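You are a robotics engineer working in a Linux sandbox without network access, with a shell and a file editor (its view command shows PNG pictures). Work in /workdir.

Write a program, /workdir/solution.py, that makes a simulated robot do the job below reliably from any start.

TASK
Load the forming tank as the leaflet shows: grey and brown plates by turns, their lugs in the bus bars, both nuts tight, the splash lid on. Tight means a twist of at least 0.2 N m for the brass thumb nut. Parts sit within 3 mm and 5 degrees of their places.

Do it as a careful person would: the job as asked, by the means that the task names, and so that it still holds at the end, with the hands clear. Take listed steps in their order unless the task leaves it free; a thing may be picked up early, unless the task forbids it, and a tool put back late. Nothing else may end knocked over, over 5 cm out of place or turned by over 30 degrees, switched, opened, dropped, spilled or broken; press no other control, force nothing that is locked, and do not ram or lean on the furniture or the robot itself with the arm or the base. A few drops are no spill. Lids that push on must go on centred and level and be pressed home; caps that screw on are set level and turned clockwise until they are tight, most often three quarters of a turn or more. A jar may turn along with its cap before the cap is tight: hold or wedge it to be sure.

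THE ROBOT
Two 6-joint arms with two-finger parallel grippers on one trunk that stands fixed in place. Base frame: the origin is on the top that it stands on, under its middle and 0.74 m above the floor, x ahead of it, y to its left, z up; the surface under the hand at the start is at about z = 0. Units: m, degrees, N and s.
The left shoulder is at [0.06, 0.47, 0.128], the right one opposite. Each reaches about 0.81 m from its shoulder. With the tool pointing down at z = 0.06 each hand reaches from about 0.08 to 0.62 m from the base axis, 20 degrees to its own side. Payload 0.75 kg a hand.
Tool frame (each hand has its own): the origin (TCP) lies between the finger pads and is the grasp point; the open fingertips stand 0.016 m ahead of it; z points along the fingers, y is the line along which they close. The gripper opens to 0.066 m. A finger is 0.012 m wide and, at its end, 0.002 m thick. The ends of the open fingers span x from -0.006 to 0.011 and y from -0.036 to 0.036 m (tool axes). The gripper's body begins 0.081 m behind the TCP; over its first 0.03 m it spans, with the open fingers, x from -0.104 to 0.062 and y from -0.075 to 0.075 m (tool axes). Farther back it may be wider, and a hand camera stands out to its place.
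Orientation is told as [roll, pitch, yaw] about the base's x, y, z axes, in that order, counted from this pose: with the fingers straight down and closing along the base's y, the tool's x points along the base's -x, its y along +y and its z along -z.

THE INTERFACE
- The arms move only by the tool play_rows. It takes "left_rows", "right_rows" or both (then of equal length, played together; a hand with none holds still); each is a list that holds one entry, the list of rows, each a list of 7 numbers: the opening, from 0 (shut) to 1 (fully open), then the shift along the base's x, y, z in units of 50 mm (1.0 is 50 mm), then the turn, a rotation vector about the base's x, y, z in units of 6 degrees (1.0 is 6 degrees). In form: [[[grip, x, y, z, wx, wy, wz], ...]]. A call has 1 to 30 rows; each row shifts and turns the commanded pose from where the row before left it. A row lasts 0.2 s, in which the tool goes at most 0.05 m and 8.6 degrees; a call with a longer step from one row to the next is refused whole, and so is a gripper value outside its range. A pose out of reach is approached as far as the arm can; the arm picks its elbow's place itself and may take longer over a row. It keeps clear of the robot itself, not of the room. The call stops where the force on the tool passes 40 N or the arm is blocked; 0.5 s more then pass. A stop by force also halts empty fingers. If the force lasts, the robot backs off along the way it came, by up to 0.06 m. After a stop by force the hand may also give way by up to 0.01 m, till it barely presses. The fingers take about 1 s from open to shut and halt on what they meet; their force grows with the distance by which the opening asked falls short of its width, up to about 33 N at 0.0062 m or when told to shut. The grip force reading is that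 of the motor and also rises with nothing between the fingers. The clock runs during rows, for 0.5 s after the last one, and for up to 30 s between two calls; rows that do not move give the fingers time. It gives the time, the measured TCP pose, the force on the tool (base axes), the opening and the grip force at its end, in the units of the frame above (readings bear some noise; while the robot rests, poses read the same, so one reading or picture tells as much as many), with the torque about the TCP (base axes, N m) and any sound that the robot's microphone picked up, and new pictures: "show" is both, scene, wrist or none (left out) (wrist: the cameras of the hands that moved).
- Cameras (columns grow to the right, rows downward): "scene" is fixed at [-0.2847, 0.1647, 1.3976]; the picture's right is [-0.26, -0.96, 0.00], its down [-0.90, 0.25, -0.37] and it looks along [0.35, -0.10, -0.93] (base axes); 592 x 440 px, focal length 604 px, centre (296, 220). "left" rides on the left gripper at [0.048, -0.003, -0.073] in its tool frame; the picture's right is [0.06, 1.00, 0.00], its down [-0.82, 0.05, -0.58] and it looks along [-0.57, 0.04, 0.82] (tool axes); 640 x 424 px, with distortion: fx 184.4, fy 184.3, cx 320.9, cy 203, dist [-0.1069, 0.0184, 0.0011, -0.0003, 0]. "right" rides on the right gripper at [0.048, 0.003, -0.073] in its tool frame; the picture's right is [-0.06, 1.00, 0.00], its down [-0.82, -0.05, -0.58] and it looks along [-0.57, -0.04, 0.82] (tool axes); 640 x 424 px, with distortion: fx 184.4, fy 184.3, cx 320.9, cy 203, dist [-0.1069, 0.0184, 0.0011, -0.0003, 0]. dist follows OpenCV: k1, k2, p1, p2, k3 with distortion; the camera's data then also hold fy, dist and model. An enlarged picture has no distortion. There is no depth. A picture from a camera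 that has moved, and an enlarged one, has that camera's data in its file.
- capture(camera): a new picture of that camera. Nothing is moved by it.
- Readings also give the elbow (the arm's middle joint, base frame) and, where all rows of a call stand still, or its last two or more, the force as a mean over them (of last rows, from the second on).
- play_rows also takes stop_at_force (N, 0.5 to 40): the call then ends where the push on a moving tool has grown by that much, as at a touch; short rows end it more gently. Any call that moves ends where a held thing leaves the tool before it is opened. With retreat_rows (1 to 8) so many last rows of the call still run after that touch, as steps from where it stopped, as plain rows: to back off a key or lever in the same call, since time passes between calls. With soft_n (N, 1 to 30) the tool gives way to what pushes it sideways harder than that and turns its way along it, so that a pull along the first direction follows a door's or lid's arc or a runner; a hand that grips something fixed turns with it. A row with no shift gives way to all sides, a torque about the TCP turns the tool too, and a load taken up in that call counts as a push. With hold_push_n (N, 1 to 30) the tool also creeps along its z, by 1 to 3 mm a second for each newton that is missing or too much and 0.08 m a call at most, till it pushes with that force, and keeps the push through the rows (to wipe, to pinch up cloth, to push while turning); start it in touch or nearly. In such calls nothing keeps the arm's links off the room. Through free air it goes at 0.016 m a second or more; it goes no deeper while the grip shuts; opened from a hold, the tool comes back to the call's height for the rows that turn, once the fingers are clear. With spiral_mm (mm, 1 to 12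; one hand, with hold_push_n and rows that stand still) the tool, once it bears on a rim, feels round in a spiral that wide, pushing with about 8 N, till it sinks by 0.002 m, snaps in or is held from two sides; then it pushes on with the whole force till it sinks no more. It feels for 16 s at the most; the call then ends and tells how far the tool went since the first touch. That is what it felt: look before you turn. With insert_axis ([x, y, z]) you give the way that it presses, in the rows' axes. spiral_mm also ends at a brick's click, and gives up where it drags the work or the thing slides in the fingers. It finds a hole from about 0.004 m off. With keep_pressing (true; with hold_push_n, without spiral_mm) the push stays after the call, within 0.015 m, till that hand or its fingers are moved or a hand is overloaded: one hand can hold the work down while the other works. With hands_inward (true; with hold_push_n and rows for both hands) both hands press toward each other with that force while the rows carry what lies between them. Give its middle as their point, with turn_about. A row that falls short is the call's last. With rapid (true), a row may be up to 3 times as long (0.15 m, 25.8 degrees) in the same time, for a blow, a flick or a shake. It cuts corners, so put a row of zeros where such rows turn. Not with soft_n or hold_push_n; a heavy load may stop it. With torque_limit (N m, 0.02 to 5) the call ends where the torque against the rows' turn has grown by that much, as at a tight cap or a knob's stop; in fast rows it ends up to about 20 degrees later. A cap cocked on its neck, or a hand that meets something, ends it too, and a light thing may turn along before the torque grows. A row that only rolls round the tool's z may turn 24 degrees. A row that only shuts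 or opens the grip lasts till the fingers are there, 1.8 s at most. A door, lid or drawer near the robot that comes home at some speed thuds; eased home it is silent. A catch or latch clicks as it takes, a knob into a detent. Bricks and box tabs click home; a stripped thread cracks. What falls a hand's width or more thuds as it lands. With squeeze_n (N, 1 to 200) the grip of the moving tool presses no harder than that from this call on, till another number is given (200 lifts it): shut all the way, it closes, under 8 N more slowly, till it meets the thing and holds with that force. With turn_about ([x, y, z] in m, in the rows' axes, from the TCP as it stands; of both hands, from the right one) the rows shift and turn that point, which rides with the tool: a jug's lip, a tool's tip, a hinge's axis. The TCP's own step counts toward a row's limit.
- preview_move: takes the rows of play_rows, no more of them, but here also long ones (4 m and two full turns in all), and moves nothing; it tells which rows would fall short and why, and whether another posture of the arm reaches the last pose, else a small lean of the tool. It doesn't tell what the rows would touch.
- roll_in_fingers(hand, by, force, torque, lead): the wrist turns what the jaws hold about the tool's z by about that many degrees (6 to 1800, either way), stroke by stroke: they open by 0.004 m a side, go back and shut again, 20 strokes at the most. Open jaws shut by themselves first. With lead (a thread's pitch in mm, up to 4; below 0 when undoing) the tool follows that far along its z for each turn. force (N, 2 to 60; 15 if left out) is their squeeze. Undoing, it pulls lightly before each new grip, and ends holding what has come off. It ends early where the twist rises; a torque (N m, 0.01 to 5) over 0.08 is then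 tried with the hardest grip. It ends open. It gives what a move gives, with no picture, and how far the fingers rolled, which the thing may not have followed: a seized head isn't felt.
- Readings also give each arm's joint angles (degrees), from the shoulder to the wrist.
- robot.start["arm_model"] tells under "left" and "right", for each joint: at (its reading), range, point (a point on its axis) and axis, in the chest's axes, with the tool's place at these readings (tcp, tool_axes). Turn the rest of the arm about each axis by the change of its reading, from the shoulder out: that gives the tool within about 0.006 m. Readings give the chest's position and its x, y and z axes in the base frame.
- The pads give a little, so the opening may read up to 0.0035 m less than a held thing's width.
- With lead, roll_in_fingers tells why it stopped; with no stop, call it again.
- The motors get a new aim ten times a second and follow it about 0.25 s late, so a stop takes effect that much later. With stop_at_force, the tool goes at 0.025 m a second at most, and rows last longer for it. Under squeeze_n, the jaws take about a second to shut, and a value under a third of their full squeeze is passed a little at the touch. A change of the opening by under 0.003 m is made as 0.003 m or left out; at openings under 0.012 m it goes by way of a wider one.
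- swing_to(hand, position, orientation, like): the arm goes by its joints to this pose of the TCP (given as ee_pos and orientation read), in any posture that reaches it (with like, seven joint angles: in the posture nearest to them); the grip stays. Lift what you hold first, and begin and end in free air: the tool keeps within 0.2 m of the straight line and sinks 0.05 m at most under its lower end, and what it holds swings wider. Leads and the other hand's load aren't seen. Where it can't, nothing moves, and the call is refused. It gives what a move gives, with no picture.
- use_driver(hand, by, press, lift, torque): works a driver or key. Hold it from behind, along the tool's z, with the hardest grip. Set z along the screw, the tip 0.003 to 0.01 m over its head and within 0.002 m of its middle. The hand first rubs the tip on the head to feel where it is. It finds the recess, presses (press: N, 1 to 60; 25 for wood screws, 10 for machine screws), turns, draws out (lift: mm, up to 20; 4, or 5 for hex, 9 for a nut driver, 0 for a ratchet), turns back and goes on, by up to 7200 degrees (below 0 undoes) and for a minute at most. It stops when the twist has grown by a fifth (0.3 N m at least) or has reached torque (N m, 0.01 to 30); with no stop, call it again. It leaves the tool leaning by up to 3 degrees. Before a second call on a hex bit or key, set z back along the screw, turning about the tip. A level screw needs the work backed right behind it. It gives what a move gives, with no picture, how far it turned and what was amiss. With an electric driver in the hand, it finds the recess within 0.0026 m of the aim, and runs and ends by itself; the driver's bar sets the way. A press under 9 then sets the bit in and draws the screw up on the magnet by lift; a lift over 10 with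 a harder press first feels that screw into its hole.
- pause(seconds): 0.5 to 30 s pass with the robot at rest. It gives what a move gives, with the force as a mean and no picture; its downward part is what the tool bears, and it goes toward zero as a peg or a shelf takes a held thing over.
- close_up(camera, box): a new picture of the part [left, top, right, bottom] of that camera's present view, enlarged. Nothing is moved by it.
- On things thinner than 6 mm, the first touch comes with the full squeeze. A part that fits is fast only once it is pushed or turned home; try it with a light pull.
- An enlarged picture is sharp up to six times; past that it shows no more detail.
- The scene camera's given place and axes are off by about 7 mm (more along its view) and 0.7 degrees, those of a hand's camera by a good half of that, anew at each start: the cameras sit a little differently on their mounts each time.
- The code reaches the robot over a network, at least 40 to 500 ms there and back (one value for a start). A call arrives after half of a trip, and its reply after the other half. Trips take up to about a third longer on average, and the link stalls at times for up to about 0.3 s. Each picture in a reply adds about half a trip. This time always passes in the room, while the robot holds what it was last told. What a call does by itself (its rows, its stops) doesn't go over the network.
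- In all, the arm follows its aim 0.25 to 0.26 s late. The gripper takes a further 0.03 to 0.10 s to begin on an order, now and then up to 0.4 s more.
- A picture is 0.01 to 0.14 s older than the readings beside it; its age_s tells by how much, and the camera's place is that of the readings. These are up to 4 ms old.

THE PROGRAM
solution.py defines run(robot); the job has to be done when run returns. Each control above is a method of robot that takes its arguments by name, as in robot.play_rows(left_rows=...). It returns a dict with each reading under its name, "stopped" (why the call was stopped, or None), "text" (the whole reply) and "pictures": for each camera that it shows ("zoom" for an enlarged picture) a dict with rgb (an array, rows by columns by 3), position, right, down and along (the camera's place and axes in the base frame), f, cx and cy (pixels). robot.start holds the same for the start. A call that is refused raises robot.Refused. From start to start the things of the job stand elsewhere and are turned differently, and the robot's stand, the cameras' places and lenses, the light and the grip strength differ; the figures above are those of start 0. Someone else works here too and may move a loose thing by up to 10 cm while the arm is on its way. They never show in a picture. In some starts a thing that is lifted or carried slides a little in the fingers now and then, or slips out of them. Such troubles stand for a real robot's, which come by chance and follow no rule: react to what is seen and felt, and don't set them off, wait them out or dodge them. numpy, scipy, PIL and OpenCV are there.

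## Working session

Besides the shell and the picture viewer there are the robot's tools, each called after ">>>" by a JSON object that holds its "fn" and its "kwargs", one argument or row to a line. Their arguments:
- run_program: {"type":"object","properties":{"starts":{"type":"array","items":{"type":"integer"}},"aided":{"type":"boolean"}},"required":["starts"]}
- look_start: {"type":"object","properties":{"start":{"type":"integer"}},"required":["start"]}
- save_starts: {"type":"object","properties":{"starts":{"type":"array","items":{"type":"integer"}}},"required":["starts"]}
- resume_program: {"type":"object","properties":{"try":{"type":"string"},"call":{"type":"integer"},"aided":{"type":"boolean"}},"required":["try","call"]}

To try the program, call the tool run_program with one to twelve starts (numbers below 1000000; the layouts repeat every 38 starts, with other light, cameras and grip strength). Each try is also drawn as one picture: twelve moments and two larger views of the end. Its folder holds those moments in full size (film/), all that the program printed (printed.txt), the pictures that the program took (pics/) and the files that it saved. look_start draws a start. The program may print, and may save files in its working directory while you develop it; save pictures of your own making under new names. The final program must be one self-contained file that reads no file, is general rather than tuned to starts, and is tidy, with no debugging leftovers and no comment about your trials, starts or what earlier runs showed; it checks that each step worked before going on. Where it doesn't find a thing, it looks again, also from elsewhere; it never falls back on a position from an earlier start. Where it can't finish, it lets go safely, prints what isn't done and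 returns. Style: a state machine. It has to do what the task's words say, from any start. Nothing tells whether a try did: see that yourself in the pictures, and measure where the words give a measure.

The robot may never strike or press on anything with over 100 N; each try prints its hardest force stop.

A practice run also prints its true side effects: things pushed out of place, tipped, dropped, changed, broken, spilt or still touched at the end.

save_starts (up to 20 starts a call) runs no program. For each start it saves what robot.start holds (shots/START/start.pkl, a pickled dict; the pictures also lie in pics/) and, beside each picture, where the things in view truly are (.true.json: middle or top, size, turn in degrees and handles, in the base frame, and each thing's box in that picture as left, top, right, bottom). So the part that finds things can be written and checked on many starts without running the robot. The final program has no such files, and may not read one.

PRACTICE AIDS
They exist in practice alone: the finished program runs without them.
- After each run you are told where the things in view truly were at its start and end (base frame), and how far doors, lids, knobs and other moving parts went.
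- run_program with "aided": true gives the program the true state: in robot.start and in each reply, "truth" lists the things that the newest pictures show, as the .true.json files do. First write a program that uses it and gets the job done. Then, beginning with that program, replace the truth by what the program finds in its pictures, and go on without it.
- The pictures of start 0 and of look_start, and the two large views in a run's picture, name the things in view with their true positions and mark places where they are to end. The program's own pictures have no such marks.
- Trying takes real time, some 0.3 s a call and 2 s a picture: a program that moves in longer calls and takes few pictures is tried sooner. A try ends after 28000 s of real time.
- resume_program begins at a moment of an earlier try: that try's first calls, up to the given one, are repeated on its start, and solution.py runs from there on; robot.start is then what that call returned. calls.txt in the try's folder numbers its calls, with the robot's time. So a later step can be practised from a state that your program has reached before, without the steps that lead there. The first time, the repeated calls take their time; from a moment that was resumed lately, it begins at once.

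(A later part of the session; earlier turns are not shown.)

```bash
cd /workdir; cat p2.py
```

```text
# ---------------------------------------------------------------- the parts, the tank and the hand

SLOT_PITCH, RACK_PITCH = 16 * MM, 34 * MM
TANK_FLOOR, TANK_RIM, LUG_TOP, STUD_TOP, PEDESTAL_TOP = 8 * MM, 92 * MM, 112 * MM, 130 * MM, 103 * MM
RACK_FLOOR, RACK_RIM = 6 * MM, 34 * MM
BAR_TOP, BLOCK_TOP, LID_SEAT, NUT_TOP = 119 * MM, 99 * MM, 91 * MM, 134 * MM
ABOVE_ALL = 146 * MM
POST_X, POST_Y = 27 * MM, 91 * MM
RACKS = {'grey': (pose((-5 * MM, 260 * MM, 0)), 5), 'brown': (pose((-5 * MM, -250 * MM, 0)), 4)}


def tank_shape():
    solids = [box(-56.2, 56.2, -120, 120, 0, 6)]
    for s in (-1, 1):
        solids += [box(s * 39.8, s * 45, -76, 76, 6, 91), box(-45, 45, s * 76, s * 103.8, 6, 91),
                   box(-18, 18, s * 82.5, s * 104, 91, 99.2)]
        for y in range(-72, 73, 16):
            solids.append(np.vstack([box(s * 32, s * 39.8, y - 6.15, y + 6.15, 6, 87.1),
                                     box(s * 32, s * 39.8, y - 3.25, y + 3.25, 6, 92)]))
        for t in (-1, 1):
            solids.append(box(s * 27 - 8.9, s * 27 + 8.9, t * 78, t * 104, 91, 102))
            solids.append(post(s * 27, t * 91, [(4, 102), (4, 129), (3, 130)] if s == t
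                               else [(4, 102), (4, 115), (2, 120)]))
    return Shape(solids)


def rack_shape(slots):
    half = (slots - 1) * 17
    solids = [box(-45, 45, -half - 26, half + 26, 0, 3.6)]
    solids += [box(s * 38.8, s * 42.5, -half - 14, half + 14, 3.6, 34) for s in (-1, 1)]
    ys = [-half - 14, *(y + d for y in range(-half, half + 1, 34) for d in (-3, 3)), half + 14]
    return Shape(solids + [box(-38.8, 38.8, a, b, 3.6, 33.5) for a, b in zip(ys[::2], ys[1::2])])


def finger_edges(width):
    """The straight edges of both fingers that a hand's own camera sees, in the tool's frame."""
    lines = [((-.5, 0, 16), (7.5, 0, 16)), ((-2.2, .15, 14), (-23.5, 6.2, -45)), ((8.9, 2.5, 14), (13.6, 13.2, -10))]
    marks = [((np.array(line) + (0, width / MM / 2, 0)) * (1, s, 1), (1, 0, 0)) for line in lines for s in (-1, 1)]
    return Shape(marks=marks, spacing=1.2)


def hand_shape(width, camera=False, spacing=None):
    """Fingers, rail, wrist and the block behind it, in the tool's frame; the camera only where asked for."""
    finger = [np.vstack([box(-1.5, 8.5, 0, 2, 16, 16), box(-23.5, 20.5, 6, 29, -45, -45)]),
              np.vstack([box(-23, 25, 5, 29, -41, -41), box(-25, 35, 6, 30, -85, -49)])]
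    fingers = [(part + (0, width / MM / 2, 0)) * (1, s, 1) for part in finger for s in (-1, 1)]
    body = [box(-30, 25, -76, 76, -110, -80 if camera else -74), box(-32, 32, -32, 32, -200, -110), box(-104, -30, -24, 24, -145, -85)]
    return Shape(fingers + body + [box(25, 62, -12, 12, -92, -66)] * camera, spacing=spacing)


TANK = tank_shape()
FIXTURES = sum((rack_shape(slots).at(T) for T, slots in RACKS.values()), TANK)
LUG = Shape([box(21.3, 32.7, -1.5, 1.5, 80, 104)], spacing=1.5)
PLATE_BODY = Shape([box(-38, 38, -1.5, 1.5, 0, 80)], spacing=1.5)
PLATE = PLATE_BODY + LUG
BAR = Shape([box(-103, -80, -8, 8, 0, 16), box(-80, 80, -8, 8, 0, 16), box(80, 103, -8, 8, 0, 16)],
            [(line, (0, 0, 1)) for x in (-91, 91) for line in ring(x, 0, 16, 4.8)], spacing=2)
NUT = Shape([post(0, 0, [(12.8, 4), (12.8, 15)], 24), post(0, 0, [(8.5, 0), (8.5, 4)], 16)],
            [(line, (0, 0, 1)) for line in ring(0, 0, 15, 4.3)], spacing=1.5)
LID = Shape([box(-81, 81, -16.5, 16.5, 0, 4), box(-19.4, 19.4, -5.8, 5.8, 4, 39.7)], spacing=2)
HAND = hand_shape(40 * MM, camera=True, spacing=12)
LEAFLET = Shape([np.vstack([box(-210, 210, -96, 96, 0, 0), box(-210, 210, -52, -50, 265, 265)])])
ROBOT = Shape([post(0, 0, [(46, 0), (46, 40), (35, 90)]), post(0, 0, [(30, 90), (30, 400)])]
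              + [post(60, y, [(118, 0), (118, 15), (88, 80), (88, 170)]) for y in (-470, 470)], spacing=None)


# ---------------------------------------------------------------- colours

TINTS = {'blue': (115, 22, .2), 'red': (-8, 14, .6), 'green': (-126, 20, .36), 'brass': (-67, 12, .5),
         'grey': (-55, 10, .2), 'brown': (-39, 8, .42)}


def has_colour(tints, colour):
    hue, tolerance, least = TINTS[colour]
    red, blue = tints[..., 0], tints[..., 1]
    return (np.abs(wrap(np.degrees(np.arctan2(blue, red)) - hue)) < tolerance) & (np.hypot(red, blue) > least)


def table_tint(view):
    tints = view.tints()
    blueness = tints[..., 1] - tints[..., 0]
    return np.median(tints[(blueness > .08) & (blueness < .6) & (tints[..., 1] > .02) & (view.rgb[..., 1] > 70)], 0)


class Plan:
    """What a view shows of a level plane, seen from straight above."""
    CELL = 2 * MM

    def __init__(self, view, z, reach=.5):
        steps = np.arange(-reach, reach, self.CELL)
        x, y = np.meshgrid(view.T[0, 3] + steps, view.T[1, 3] + steps)
        self.points = np.stack([x, y, np.full_like(x, z)], -1)
        self.uv = view.project(self.points).astype(np.float32)
        self.seen = view.shows(self.points, 1) & (self.sample(view.rgb).max(-1) > 45)
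        self.tints = self.sample(view.tints()) - view.table

    def sample(self, image):
        return cv2.remap(image, self.uv, None, cv2.INTER_LINEAR)

    def mask(self, colour):
        return (has_colour(self.tints, colour) & self.seen).astype(np.uint8)

    def tank(self):
        """The tank's pose, as its four coloured pedestals tell it."""
        shares = {side: cv2.blur(self.mask(colour).astype(np.float32), (8, 11))
                  for side, colour in ((1, 'blue'), (-1, 'red'))}
        found = []
        for yaw in range(-30, 31, 2):
            total = 0
            for side, share in shares.items():
                for y, weight in ((-POST_Y, 1), (0, -2), (POST_Y, 1)):
                    dx, dy, _ = np.round(turn(yaw) @ (side * POST_X, y, 0) / self.CELL).astype(int)
                    total = total + weight * np.roll(share, (-dy, -dx), (0, 1))
            i = np.unravel_index(total.argmax(), total.shape)
            found.append((total[i], pose(self.points[i] * (1, 1, 0), turn(yaw))))
        return max(found, key=lambda f: f[0])[1]

    def blobs(self, colour):
        """(pose, length, width, share of bare table round it) for each patch of a colour."""
        mask = cv2.morphologyEx(self.mask(colour), cv2.MORPH_CLOSE, np.ones((3, 3)))
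        bare = np.linalg.norm(self.tints, axis=-1) < .1
        found = []
        for contour in cv2.findContours(mask, cv2.RETR_EXTERNAL, cv2.CHAIN_APPROX_SIMPLE)[0]:
            if cv2.contourArea(contour) < 25:
                continue
            centre, (a, b), yaw = cv2.minAreaRect(contour)
            around = np.zeros_like(mask)
            cv2.drawContours(around, [contour], 0, 1, 16)
            cv2.drawContours(around, [contour], 0, 0, 6)
            around = (around > 0) & (mask == 0) & self.seen
            T = pose((*(self.points[0, 0, :2] + np.array(centre) * self.CELL), 0), turn(yaw + 90 * (b > a)))
            found.append((T, max(a, b) * self.CELL, min(a, b) * self.CELL, bare[around].sum() / max(around.sum(), 1)))
        return found


# ---------------------------------------------------------------- the arms

DOWN = np.diag([-1.0, 1.0, -1.0])
UPPER_ARM, FOREARM, WRIST_TO_TCP = np.array([.0595, 0, .3]), .3, .2
FULL_OPENING = 66 * MM
PINCH = np.array([0, 0, 12]) * MM


def hand_pose(p, yaw=0.0, pitch=0.0, roll=0.0):
    return pose(p, turn(yaw, pitch, roll) @ DOWN)


def forward(side, q):
    """The tool's pose in the base frame for six joint angles; side is 1 for the left arm, -1 for the right."""
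    R = turn(-side * q[0], q[1])
    p = (.06, side * .47, .128) + R @ UPPER_ARM
    R = R @ turn(0, q[2])
    p = p + FOREARM * R[:, 2]
    R = R @ turn(-side * q[3], q[4]) @ turn(-side * q[5])
    return pose(p + WRIST_TO_TCP * R[:, 2], R)


def backward(side, T):
    """Joint angles for a pose; one that is too far away is met as nearly as a slightly bent elbow allows."""
    w = T[:3, 3] - WRIST_TO_TCP * T[:3, 2] - (.06, side * .47, .128)
    upper, crook = np.linalg.norm(UPPER_ARM), np.arctan2(UPPER_ARM[0], UPPER_ARM[2])
    bend = np.arccos(np.clip((w @ w - upper ** 2 - FOREARM ** 2) / (2 * upper * FOREARM), -1, .96))
    lean = np.arctan2(np.hypot(*w[:2]), w[2]) - np.arctan2(FOREARM * np.sin(bend), upper + FOREARM * np.cos(bend))
    waist, shoulder, elbow = np.degrees([np.arctan2(w[1], w[0]), lean - crook, bend + crook])
    M = turn(waist, shoulder + elbow).T @ T[:3, :3]
    wrist = np.degrees([np.arctan2(M[1, 2], M[0, 2]), np.arccos(np.clip(M[2, 2], -1, 1)), np.arctan2(M[2, 1], -M[2, 0])])
    return np.array([-side * waist, shoulder, elbow, -side * wrist[0], wrist[1], -side * wrist[2]])


class Calibration:
    """A running estimate of the tank's place (x, y, yaw) and of each joint's reading error."""
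    JOINT_DOUBT = [2, 2, 2, 3, 3, 3]

    def __init__(self):
        self.x = np.zeros(15)
        self.P = np.diag([500.0, 500, 10] + self.JOINT_DOUBT * 2) ** 2

    def forget(self, side):
        joints, none = self.JOINT_DOUBT, [0] * 6
        self.P = self.P + np.diag([5, 5, 1] + (joints + none if side > 0 else none + joints)) ** 2

    def station(self, x=None):
        x = self.x if x is None else x
        return pose((x[0] * MM, x[1] * MM, 0), turn(x[2]))

    def errors(self, side, x=None):
        return (self.x if x is None else x)[3:9] if side > 0 else (self.x if x is None else x)[9:]

    def tool(self, side, q, x=None):
        return inv(self.station(x)) @ forward(side, q + self.errors(side, x))

    def slopes(self, side, q):
        T = self.tool(side, q)
        return np.array([gap(self.tool(side, q, self.x + d), T) / UNIT for d in np.eye(15) * .01]).T / .01

    def doubt(self, side, q):
        H = self.slopes(side, q)
        return np.sqrt(np.diag(H @ self.P @ H.T))

    def learn(self, side, q, tool, spread):
        before = self.x
        for _ in range(2):
            H = self.slopes(side, q)
            noise = np.diag(spread ** 2 + np.array([1.2] * 3 + [.35] * 3) ** 2)
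            K = self.P @ H.T @ np.linalg.inv(H @ self.P @ H.T + noise)
            self.x = before + K @ (gap(tool, self.tool(side, q)) / UNIT + H @ (self.x - before))
        self.P = self.P - K @ H @ self.P + np.diag([0] * 3 + [.02] * 12) ** 2


class Arm:
    """One arm, moved by the true pose of its tool.

    Friction lets each joint trail its aim, so the aim is kept ahead of the wanted angle in the joint's way
    of travel (`lead`, from -1 to 1), on top of the steady sag.
    """
    LOWEST, HIGHEST = (-170, -100, 33, -170, 5, -168), (170, 67, 165, 170, 122, 168)
    MAST_DISTANCE = .09

    def __init__(self, robot, name, calibration):
        self.robot, self.name, self.calibration = robot, name, calibration
        self.side = 1 if name == 'left' else -1
        self.read(robot.start)
        self.opening = self.width
        self.fix, self.lead = np.zeros(6), np.zeros(6)
        self.aim = self.aim_for(self.q)
        self.wide = View(robot.start['pictures'][name])
        self.mount = inv(forward(self.side, self.q)) @ self.wide.given
        self.table = None

    def read(self, reply):
        self.q = np.delete(reply[self.name + '_joint angles'], 2)
        self.width = reply[self.name + '_grip_width']
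        self.force = np.array(reply[self.name + '_wrist_force'])
        self.torque = reply[self.name + '_moment'][2]

    @property
    def tool(self):
        return nudged(self.calibration.tool(self.side, self.q), self.fix)

    def found_at(self, tool, spread):
        self.calibration.learn(self.side, self.q, tool, spread)
        self.fix = gap(tool, self.calibration.tool(self.side, self.q))

    def joints(self, T):
        return backward(self.side, self.calibration.station() @ nudged(T, -self.fix)) - self.calibration.errors(self.side)

    def reaches(self, *poses):
        q = np.array([self.joints(T) for T in poses])
        shoulder = np.array([.06, self.side * .47])
        for T in poses:
            out = apply(self.calibration.station() @ T, (0, 0, -WRIST_TO_TCP))[:2] - shoulder
            if np.linalg.norm(shoulder + out * np.clip(-shoulder @ out / (out @ out), 0, 1)) < self.MAST_DISTANCE:
                return False
        return bool(((q > self.LOWEST) & (q < self.HIGHEST)).all())

    def aim_for(self, q):
        upper, fore = np.sin(np.radians([q[1] + 11, q[1] + q[2]]))
        sag = np.array([0, -.9 * upper - .7 * fore, -.6 * fore, 0, 0, 0])
        friction = np.array([.07, .1 + .4 * (upper + fore), .45, .12, .2, .15])
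        return forward(self.side, q + sag + self.lead * friction)

    def way(self, poses, step):
        """Joint angles row by row along straight lines through the poses, resting a row at each."""
        def spell(T):
            q, (yaw, pitch, roll) = self.joints(T), angles(T[:3, :3] @ DOWN)
            unwound = self.side * (q[5] - q[0])
            return np.r_[T[:3, 3], unwound + wrap(yaw - unwound), pitch, roll]

        corners, rows = [spell(T) for T in (self.tool, *poses)], []
        for a, b in zip(corners, corners[1:]):
            n = int(np.ceil(max(np.linalg.norm((b - a)[:3]) / step, np.linalg.norm((b - a)[3:]) / 7.5, 1)))
            rows += [self.joints(hand_pose(c[:3], *c[3:])) for c in np.linspace(a, b, n + 1)[1:]]
            rows.append(rows[-1])
        return rows

    def play(self, rows, **options):
        for first in range(0, len(rows), 30):
            reply = self.robot.play_rows(**{self.name + '_rows': [rows[first:first + 30]]}, **options)
            self.read(reply)
            if reply['stopped']:
                self.aim, self.lead = forward(self.side, self.q), np.zeros(6)
                break
            if 'out of reach' in reply['text']:
                self.aim = self.aim_for(self.q)
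        return reply

    def row(self, step=np.zeros(6)):
        return [min(self.opening / FULL_OPENING, 1.0), *map(float, np.r_[step[:3] / .05, step[3:] / 6])]

    def go(self, *poses, step=.04, touching=False, **options):
        """Move through the poses; False if the move was stopped."""
        rows, last = [], self.q
        for q in self.way(poses, step):
            self.lead = np.clip(self.lead + (q - last) / .1, -1, 1)
            aim = self.aim_for(np.minimum(q, (175, 69, 175, 175, 124, 175)))
            change = gap(aim, self.aim)
            n = int(max(np.linalg.norm(change[:3]) / .049, np.linalg.norm(change[3:]) / 8.5)) + 1
            rows += [self.row(change / n)] * n
            self.aim, last = aim, q
        if self.play(rows, **options)['stopped']:
            return False
        if not touching:
            lag = gap(self.aim_for(self.q), self.aim)
            self.aim = nudged(self.aim, lag * (.6 if np.linalg.norm(lag[:3]) < 8 * MM else 1))
        return True

    def settle(self, T, within=(1.5, 1.5, 3), point=(0, 0, 0), tilt=1.0, tries=4):
        """Nudge the tool until a point on it is within so many mm of where pose T puts it."""
        for attempt in range(tries + 1):
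            miss = apply(self.tool, point) - apply(T, point)
            if (abs(miss) < np.array(within) * MM).all() and abs(gap(self.tool, T)[3:]).max() < tilt:
                return True
            if attempt < tries:
                self.go(T, step=.01)
        return False

    def roll(self, angle, rate=22.0, **options):
        """Turn the wrist alone about the tool's z, so many degrees a row; False if that was stopped."""
        n = int(np.ceil(abs(angle) / rate))
        step = np.r_[0, 0, 0, self.aim[:3, 2] * angle / n]
        self.aim = nudged(self.aim, step * n)
        return not self.play([self.row(step)] * n, **options)['stopped']

    def grip(self, opening, **options):
        self.opening = opening
        self.play([self.row()] * 2, **options)

    def view(self, points=None):
        """A new picture from the hand's camera: all of it, or enlarged to the part that holds the points."""
        self.wide.T = self.tool @ self.mount
        if points is None:
            view = View(self.robot.capture(camera=self.name)['pictures'][self.name])
        else:
            C = apply(inv(self.wide.T), points)
            C[:, 2] = np.maximum(C[:, 2], np.hypot(C[:, 0], C[:, 1]) / 2)
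            uv = self.wide.project(apply(self.wide.T, C)).clip(0, self.wide.size)
            half = self.wide.size * np.clip((np.ptp(uv, axis=0) / self.wide.size).max() / 2, .09, .5)
            middle = ((uv.min(0) + uv.max(0)) / 2).clip(half, self.wide.size - half)
            frame = [int(v) for v in (*(middle - half), *(middle + half))]
            view = View(self.robot.close_up(camera=self.name, box=frame)['pictures']['zoom'])
        view.T, view.table = self.wide.T, self.table
        return view
```

```bash
cd /workdir; sed -n 1,400p p3.py
```

```text
# ---------------------------------------------------------------- the parts and their places

THREAD_PITCH, STROKE, TIGHT = 1.25 * MM, 280, .35
FOOT_RADIUS = .125
PATIENCE = 8
TRIAL_SHIFTS = np.array([(0, 0), (0, 0), (0, 1.5), (0, -1.5), (1.2, 0), (-1.2, 0), (0, 3), (0, -3)]) * MM
LOOKOUTS = (0, .29, -90), (0, .42, -90), (-.12, .25, -120), (.06, .33, -20), (-.03, .1, 0), (.1, .45, 0), (-.1, .3, 0)


class Trouble(Exception):
    """A step did not work."""


class Place:
    """Where a part goes: its pose there, and the heights at which it has to pass a narrow opening."""

    def __init__(self, name, colour, T, mouths):
        self.name, self.colour, self.T, self.mouths = name, colour, T, mouths
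        self.done = False


def leaflet_places():
    """In the leaflet's order. Slots count from the left; grey lugs go to the blue side, brown ones to the red."""
    places = [Place(f'{colour} plate in slot {slot}', colour, pose((0, (5 - slot) * SLOT_PITCH, TANK_FLOOR), turn(yaw)),
                    [TANK_RIM])
              for colour, yaw, slots in (('grey', 0, (9, 7, 5, 3, 1)), ('brown', 180, (2, 4, 6, 8))) for slot in slots]
    sides = ('blue', 1), ('red', -1)
    places += [Place(f'{colour} bar', colour, pose((s * POST_X, 0, PEDESTAL_TOP), turn(90)), [STUD_TOP])
               for colour, s in sides]
    places += [Place(f'nut on the {colour} bar', 'brass', pose((s * POST_X, s * POST_Y, BAR_TOP)), [STUD_TOP])
               for colour, s in sides]
    return places + [Place('splash lid', 'green', pose((0, 0, LID_SEAT), turn(90)), [NUT_TOP, BLOCK_TOP])]


class Part:
    """A part has the pose T while it rests (None if that is not known), and in_hand while an arm holds it.

    Each kind is pinched across its own y axis. It gives, in mm: its thickness there, the fingers' opening to
    take it and to let it go, and how closely it has to be lined up along the tank's x and y.
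    """
    turns = (0, 180)
    rest = 0

    def __init__(self, colour, shape, T=None):
        self.colour, self.shape, self.T = colour, shape, T
        self.name = f'{colour} {type(self).__name__.lower()}'
        self.holder = self.in_hand = self.last = None
        self.loose = T is None
        self.seated = False

    def pose(self):
        return self.holder.tool @ self.in_hand if self.holder else self.T

    def forget(self):
        """Give up where the part is, so that it will be looked for."""
        self.last = self.pose()
        self.holder, self.T, self.loose, self.seated = None, None, True, False

    def bounds(self, margin):
        points = self.shape.edges[:, 0]
        return box(*np.c_[points.min(0) - margin, points.max(0) + margin].ravel())

    def face(self):
        """Points spread over the plain, coloured side that shows best."""
        return np.linspace((-.47 * self.length, 0, self.top), (.47 * self.length, 0, self.top), 40) * MM

    def cover(self, views, T):
        """How much of that side would have the part's colour in the views, were it at pose T."""
        tints = np.vstack([view.colours(apply(T, self.face())) for view in views])
        return has_colour(tints, self.colour).sum() / max(len(tints), 10)

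    def goal(self, place, yaw):
        return place.T

    def carrying_height(self):
        return ABOVE_ALL

    def is_held(self):
        return max(.7, self.thickness - 4.5) < self.holder.width / MM < self.thickness + 2.5


class Plate(Part):
    thickness, taking, leaving, within, askew = 3, 14, 8, (1, 1.6), 1.2
    play, turns = (2, 1, 2.5, 1.2, 2.5, 1), (0,)

    def face(self):
        return np.mgrid[-32:33:8, 0:1, 8:73:4].reshape(3, -1).T * MM

    def carrying_height(self):
        return LUG_TOP + 10 * MM if in_tank(self.T) else ABOVE_ALL

    def grips(self, arm):
        """(cost, the hand's yaw and tilt, the pinch's offset from the goal in mm) for each way to hold it."""
        return [(.3 * tilt + .1 * ahead + (height - 68), 0, tilt, (ahead + 3, 0, height))
                for tilt in (0, 10, 20, 28, 36) for ahead in (0, 8, 16) for height in (68, 73)]


class Bar(Part):
    thickness, taking, leaving, within, askew = 16, 40, 28, (.8, .8), .6
    play, length, width, top = (3, 1, 2.5, .3, 2, .7), 206, 16, 16

    def grips(self, arm):
        return [(.2 * tilt + .3 * aside, -90 * arm.side, tilt, (0, arm.side * aside, 8 + tilt / 12))
                for tilt in (0, 10, 20, 28) for aside in (0, 20, 40)]


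class Nut(Part):
    thickness, taking, leaving, within, askew = 25, 44, 36, (.8, .8), 1.5
    play, length, width, top = (2, 1, 2, .5, 1.5, .1), 26, 26, 13
    turns = range(0, 360, 30)
    rest = 7.5 * MM

    def goal(self, place, yaw):
        return place.T @ pose(R=turn(yaw))

    def grips(self, arm):
        return [(.5 * tilt + .05 * abs(swing), swing - 60 * arm.side, tilt, (0, 0, 9.5))
                for tilt in (0, 15, 25, 33, 40) for swing in (0, -30, 30)]


class Lid(Part):
    thickness, taking, leaving, within, askew = 12, 32, 20, (1, .8), 1
    play, length, width, top = (3, 1, 2.5, .7, 2, .7), 162, 33, 4

    def grips(self, arm):
        return [(.2 * tilt + .5 * (height - 26), -90 * arm.side, tilt, (0, 0, height))
                for tilt in (0, 10, 20, 28) for height in (26, 31, 35)]


class Move:
    """An arm takes a part to its goal at a place. grasp is the tool's pose on the part, once that is turned by spin."""

    def __init__(self, cost, arm, part, place, goal, grasp, spin):
        self.cost, self.arm, self.part, self.place = cost, arm, part, place
        self.goal, self.grasp, self.spin = goal, grasp, spin
        self.opening, self.trials, self.retries = part.taking, 0, 0


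# ---------------------------------------------------------------- the job

class Job:
    def __init__(self, robot):
        self.robot = robot
        self.calibration = Calibration()
        self.arms = [Arm(robot, name, self.calibration) for name in ('left', 'right')]
        self.parts = [Bar('blue', BAR), Bar('red', BAR), Lid('green', LID), Nut('brass', NUT), Nut('brass', NUT)]
        self.parts += [Plate(colour, PLATE_BODY, T) for colour in RACKS for T in rack_slots(colour)]
        self.uncounted = list(RACKS)
        self.places = leaflet_places()
        self.leaflet = self.move = None
        self.failed_picks, self.troubles = [], []

    # ------------------------------------------------------------ seeing

    def other(self, arm):
        return self.arms[arm is self.arms[0]]

    def scenery(self, without=None, loose=True):
        resting = [p for p in self.parts
                   if p.T is not None and not p.holder and p is not without and (loose or not p.loose)]
        return sum((p.shape.at(p.T) for p in resting), FIXTURES)

    def hands(self):
        return sum((hand_shape(arm.width).at(arm.tool).grown(1 * MM) for arm in self.arms), Shape())

    def look(self, arm, points=None, without=None):
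        """Take a picture, and correct the hand's pose by the fixtures in it."""
        view = arm.view(points)
        view.hands = self.hands()
        view.screen = sum((p.shape.at(p.pose()).grown(1.5 * MM) for p in self.parts if p.holder), view.hands)
        pivot, scenery = pose(arm.tool[:3, 3]), self.scenery(without, loose=False)
        doubt = self.calibration.doubt(arm.side, arm.q) + (1, 1, 1.5, .3, .3, .3)
        fit = Fit([view], scenery, pivot, doubt, inv(pivot))
        if fit.score < .5 and fit.count > 200:
            afresh = Fit([view], scenery, pivot, (8, 8, 8, 2, 2, 2), inv(pivot), search=8000)
            if afresh.score > max(.5, fit.score + .07) and afresh.count > 200:
                print('The hand is found afresh', arm.name, round(fit.score, 2), round(afresh.score, 2), (afresh.x / UNIT).round(1))  #D
                self.calibration.forget(arm.side)
                fit = afresh
        if fit.score > .4:
            arm.found_at(inv(fit.T) @ arm.tool, fit.spread)
            view.T = arm.tool @ arm.mount
        return view

    def measure(self, part, views, sigma, about=(0, 0, 0), T=None):
        for view in views:
            view.screen = self.scenery(part) + view.hands
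        T = part.pose() if T is None else T
        return Fit(views, part.shape, T @ pose(about), sigma, inv(pose(about)))

    def spot(self, colour, view):
        """Note where the view shows the loose parts of a colour, and return those that it shows."""
        parts = [p for p in self.parts if p.colour == colour and p.loose and not p.holder]
        fits = []
        for part in parts[:1]:
            for T, length, width, bare in Plan(view, part.top * MM).blobs(colour):
                missing = part.length - length / MM
                if bare > .4 and -25 < missing < .55 * part.length and width / MM < part.width + 25:
                    view.screen = FIXTURES + view.hands
                    ends = np.linspace(-missing / 2, missing / 2, max(1, int(missing / 12) + 1)) * (missing > 12)
                    fits.append(max((Fit([view], part.shape, T @ pose((x * MM, 0, 0)), (6, 4, 3, .7, .7, 2.5))
                                     for x in ends), key=lambda f: f.score + part.cover([view], f.T)))
        seen = []
        for fit in sorted((f for f in fits if f.score > .5), key=lambda f: -f.score)[:len(parts)]:
            part = min((p for p in parts if p not in seen),
                       key=lambda p: .04 if p.T is None else np.linalg.norm(gap(p.T, fit.T)[:2]))
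            part.T = fit.T
            seen.append(part)
        return seen

    def watch(self, part, region):
        """Measure with both hands' cameras how a part sits in the fingers."""
        arm = part.holder
        self.feel(part)
        views = [self.look(arm, region), self.look(self.other(arm), region)]
        about, T = apply(inv(part.in_hand), PINCH), arm.tool @ pinched(part.in_hand)
        fit = self.measure(part, views, part.play, about, T)
        for k in (3.5, 10):
            if k < 5 or fit.score < .6:
                slid = self.measure(part, views, np.multiply(part.play, (k, 1, k / 1.5, 1, min(k, 6), 1)), about, T)
                if slid.score > fit.score + .04:
                    print('SLID', k, round(fit.score, 2), round(slid.score, 2), (slid.x / UNIT).round(1))  #D
                    fit = slid
        if fit.score < .35:
            raise Trouble(f'the {part.name} is not seen in the hand')
        part.in_hand = inv(arm.tool) @ fit.T

    def lug_evidence(self, plate, views):
        """Above zero if the views show a plate's lug on its +x side, below zero if on the other."""
        evidence = 0
        for view in views:
            view.screen = self.scenery(plate) + view.hands
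            T = Fit([view], PLATE_BODY, plate.T, (.7, 1.5, .5, 1.5, .5, .7)).T
            here, there = [Fit([view], LUG, T @ pose(R=turn(yaw)), (.4, .8, .4, .3, .2, .2), search=100) for yaw in (0, 180)]
            evidence += here.score - there.score
        return evidence

    def survey(self, part):
        """Both hands' views of a part that rests in the tank."""
        region = apply(part.T, part.bounds(25 * MM))
        return [self.look(arm, region, without=part) for arm in self.arms]

    def orient(self, plate, views):
        """Turn a plate, so far known by its outline alone, to the side where the views show its lug."""
        evidence = self.lug_evidence(plate, views)
        print(plate.colour, round(evidence, 2))  #D
        plate.T, plate.shape = plate.T @ pose(R=turn(180 * (evidence < 0))), PLATE

    def landings(self, plate):
        """(pose, sigma) for the ways in which a plate can come to rest below the spot where it was last known."""
        slots = [(p.T, TANK_RIM) for p in self.places if p.colour in RACKS]
        slots += [(T, RACK_RIM) for colour in RACKS for T in rack_slots(colour)]
        others = [p.T for p in self.parts if isinstance(p, Plate) and p.T is not None]
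        for T, rim in slots:
            away = [np.linalg.norm(gap(T, other)[:2]) for other in (plate.last, *others)]
            if away[0] < 45 * MM and min(away[1:]) > SLOT_PITCH / 2:
                yield T, (.7, 1, .5, 2, .5, .7)
                for way in (1, -1):
                    for pitch, depth in ((11, 20), (13, 9), (20, 13)):
                        yield at_height(T, rim - depth * MM) @ pose(R=turn(0, way * pitch)), (3, 1, 4, 2, 4, 1)
                    for lean in (18, 33) * (rim == RACK_RIM):
                        yield at_height(T, rim) @ pose(R=turn(0, 0, way * lean)), (4, 8, 1, 7, 1, 4)

    # ------------------------------------------------------------ planning

    def next_place(self):
        return next((p for p in self.places if not p.done), None)

    def occupant(self, place):
        return next((p for p in self.parts if p.colour == place.colour and p.T is not None
                     and np.linalg.norm(gap(p.T, place.T)[:2]) < SLOT_PITCH / 2), None)

    def crowding(self, load, poses):
        """A cost that grows as the hand and its load come near the leaflet or the robot's body."""
        walls = self.leaflet + ROBOT.at(inv(self.calibration.station()))
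        return sum(max(0, 30 - walls.distance(load.at(T)) / MM) ** 2 / 20 for T in poses)

    def pick_cost(self, arm, pick, lifted):
        strain = max(0, 50 - arm.joints(lifted)[2]) * .3 + max(0, abs(arm.joints(pick)[5]) - 60) * .02
        failures = sum(by is arm and np.abs(gap(T, pick) / UNIT).max() < 12 for by, T in self.failed_picks)
        return strain + self.crowding(HAND, [pick]) + 15 * failures

    def headroom(self, part, T, grasp, opening):
        """How far above its pose T the part must stay for the hand to keep clear of the things around."""
        around, hand = self.scenery(part), hand_shape(opening * MM, camera=True)
        for lift in np.arange(0, 40, 2) * MM:
            if hand.at(shifted(T @ grasp, z=lift)).distance(around) > 1.5 * MM:
                break
        return lift

    @staticmethod
    def way_in(part, place, goal, arm):
        """The part's poses from the clear air down to the place's first opening."""
        near = at_height(goal, place.mouths[0] + 10 * MM)
        if not isinstance(part, Plate):
            return [at_height(near, ABOVE_ALL), near]
        over = at_height(near, LUG_TOP + 10 * MM)
        gate = shifted(over, y=arm.side * 66 * MM - over[1, 3], z=ABOVE_ALL - over[2, 3])
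        return [over, near] if in_tank(part.T) else [gate, over, near]

    def plan(self, part, place, arms=None):
        """The best Move that takes the part from where it rests to the place, or None."""
        moves = []
        for arm in arms or self.arms:
            for cost, yaw, tilt, offset in part.grips(arm):
                goal, hand = part.goal(place, yaw), hand_pose((0, 0, 0), yaw, -tilt)
                grasp = inv(goal) @ shifted(hand, *(goal[:3, 3] + np.array(offset) * MM - apply(hand, PINCH)))
                way = [T @ grasp for T in self.way_in(part, place, goal, arm)]
                if not arm.reaches(goal @ grasp, *way):
                    continue
                strain = max(0, 50 - arm.joints(way[-1])[2]) * .3
                for spin in part.turns:
                    T = part.T @ pose(R=turn(spin))
                    pick, lifted = T @ grasp, at_height(T, part.carrying_height()) @ grasp
                    if arm.reaches(pick, lifted):
                        total = cost + strain + self.pick_cost(arm, pick, lifted)
                        moves.append(Move(total, arm, part, place, goal, grasp, spin))
        best = None
        for move in sorted(moves, key=lambda m: m.cost):
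            if best and move.cost >= best.cost:
                break
            for move.opening in [part.taking] * (not in_tank(part.T)) + [part.leaving + 2]:
                taking = self.headroom(part, part.T @ pose(R=turn(move.spin)), move.grasp, move.opening)
                if not taking:
                    break
                move.cost += 2
            leaving = self.headroom(part, move.goal, move.grasp, part.leaving)
            squeeze = (3 * taking + (.4 if isinstance(part, Plate) else 3) * leaving) / MM
            move.cost += squeeze
            if squeeze < 30 and move.cost < (best.cost if best else 120):
                best = move
        return best

    def plan_relay(self, part, place):
        """A Move to a free slot from which the other arm can take the plate on."""
        options, start = [], part.T
        for via in self.places:
            if via.colour == place.colour and via is not place and not self.occupant(via):
                first = self.plan(part, via)
                part.T = via.T
                second = first and self.plan(part, place, [self.other(first.arm)])
                part.T = start
                if second:
                    options.append((first.cost + second.cost, first))
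        return min(options, key=lambda o: o[0])[1] if options else None

    # ------------------------------------------------------------ moving

    def travel(self, arm, *poses, height=ABOVE_ALL):
        """Rise clear of everything, cross to above the first pose and go on through the poses."""
        held = [p for p in self.parts if p.holder is arm]
        load = sum((p.shape.at(p.in_hand) for p in held), HAND)
        rise, cross = [shifted(T, z=max(0, height - apply(T, load.edges[:, 0])[:, 2].min())) for T in (arm.tool, poses[0])]
        open_air = (-.04, arm.side * .2), (.03, arm.side * .32)
        detours = [[]] + [[pose((*xy, T[2, 3]), T[:3, :3]) for T in (rise, cross)] for xy in open_air]
        detour = min(detours, key=lambda via: 5 * len(via) + self.crowding(
            load, [self.calibration.tool(arm.side, q) for q in arm.way([rise, *via, cross], .04)]))
        if detour: print('detour', detour[0][:3, 3])  #D
        way = [rise, *detour, cross, *poses]
        way = [T for T, before in zip(way, [arm.tool] + way) if np.abs(gap(T, before) / UNIT).max() > 3]
        if way and not arm.go(*way):
            for part in held:
                self.feel(part)
            raise Trouble(f'the {arm.name} arm was stopped on its way')

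    def stand_by(self, arm, post=None):
        post = hand_pose((0, arm.side * .29, .2), -90 * arm.side) if post is None else post
        if np.abs(gap(arm.tool, post) / UNIT).max() > 20:
            self.travel(arm, post)
        if arm.opening < FULL_OPENING:
            arm.grip(FULL_OPENING)

    def line_up(self, part, goal):
        """Bring the held part to a pose by sight."""
        arm, within = part.holder, np.array([*part.within, 3])
        region = apply(goal, part.bounds(25 * MM))
        for attempt in range(7):
            self.watch(part, region)
            miss = gap(part.pose(), goal) / UNIT
            print('miss', miss.round(1))  #D
            leeway = 1 + max(0, attempt - 3) / 4
            if (abs(miss[:3]) < leeway * within).all() and abs(miss[3:]).max() < leeway * part.askew:
                return
            arm.settle(goal @ inv(part.in_hand), within * .7, part.in_hand[:3, 3], part.askew * .7)
        raise Trouble(f'the {part.name} cannot be lined up')

    @staticmethod
    def lower(part, goal, z):
        part.holder.go(at_height(goal, z) @ inv(part.in_hand), step=.007, touching=True)
        print('lower', round(z / MM), (gap(part.pose(), at_height(goal, z)) / UNIT).round(1), part.holder.force)  #D

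    def enter(self, move, mouth):
        """Pass the held part through a narrow opening, and see that it went in. Later trials aim a little aside."""
        part = move.part
        for _ in range(4):
            goal = shifted(move.goal, *TRIAL_SHIFTS[move.trials % len(TRIAL_SHIFTS)])
            self.line_up(part, at_height(goal, mouth + 5 * MM))
            self.lower(part, goal, mouth - 11 * MM)
```

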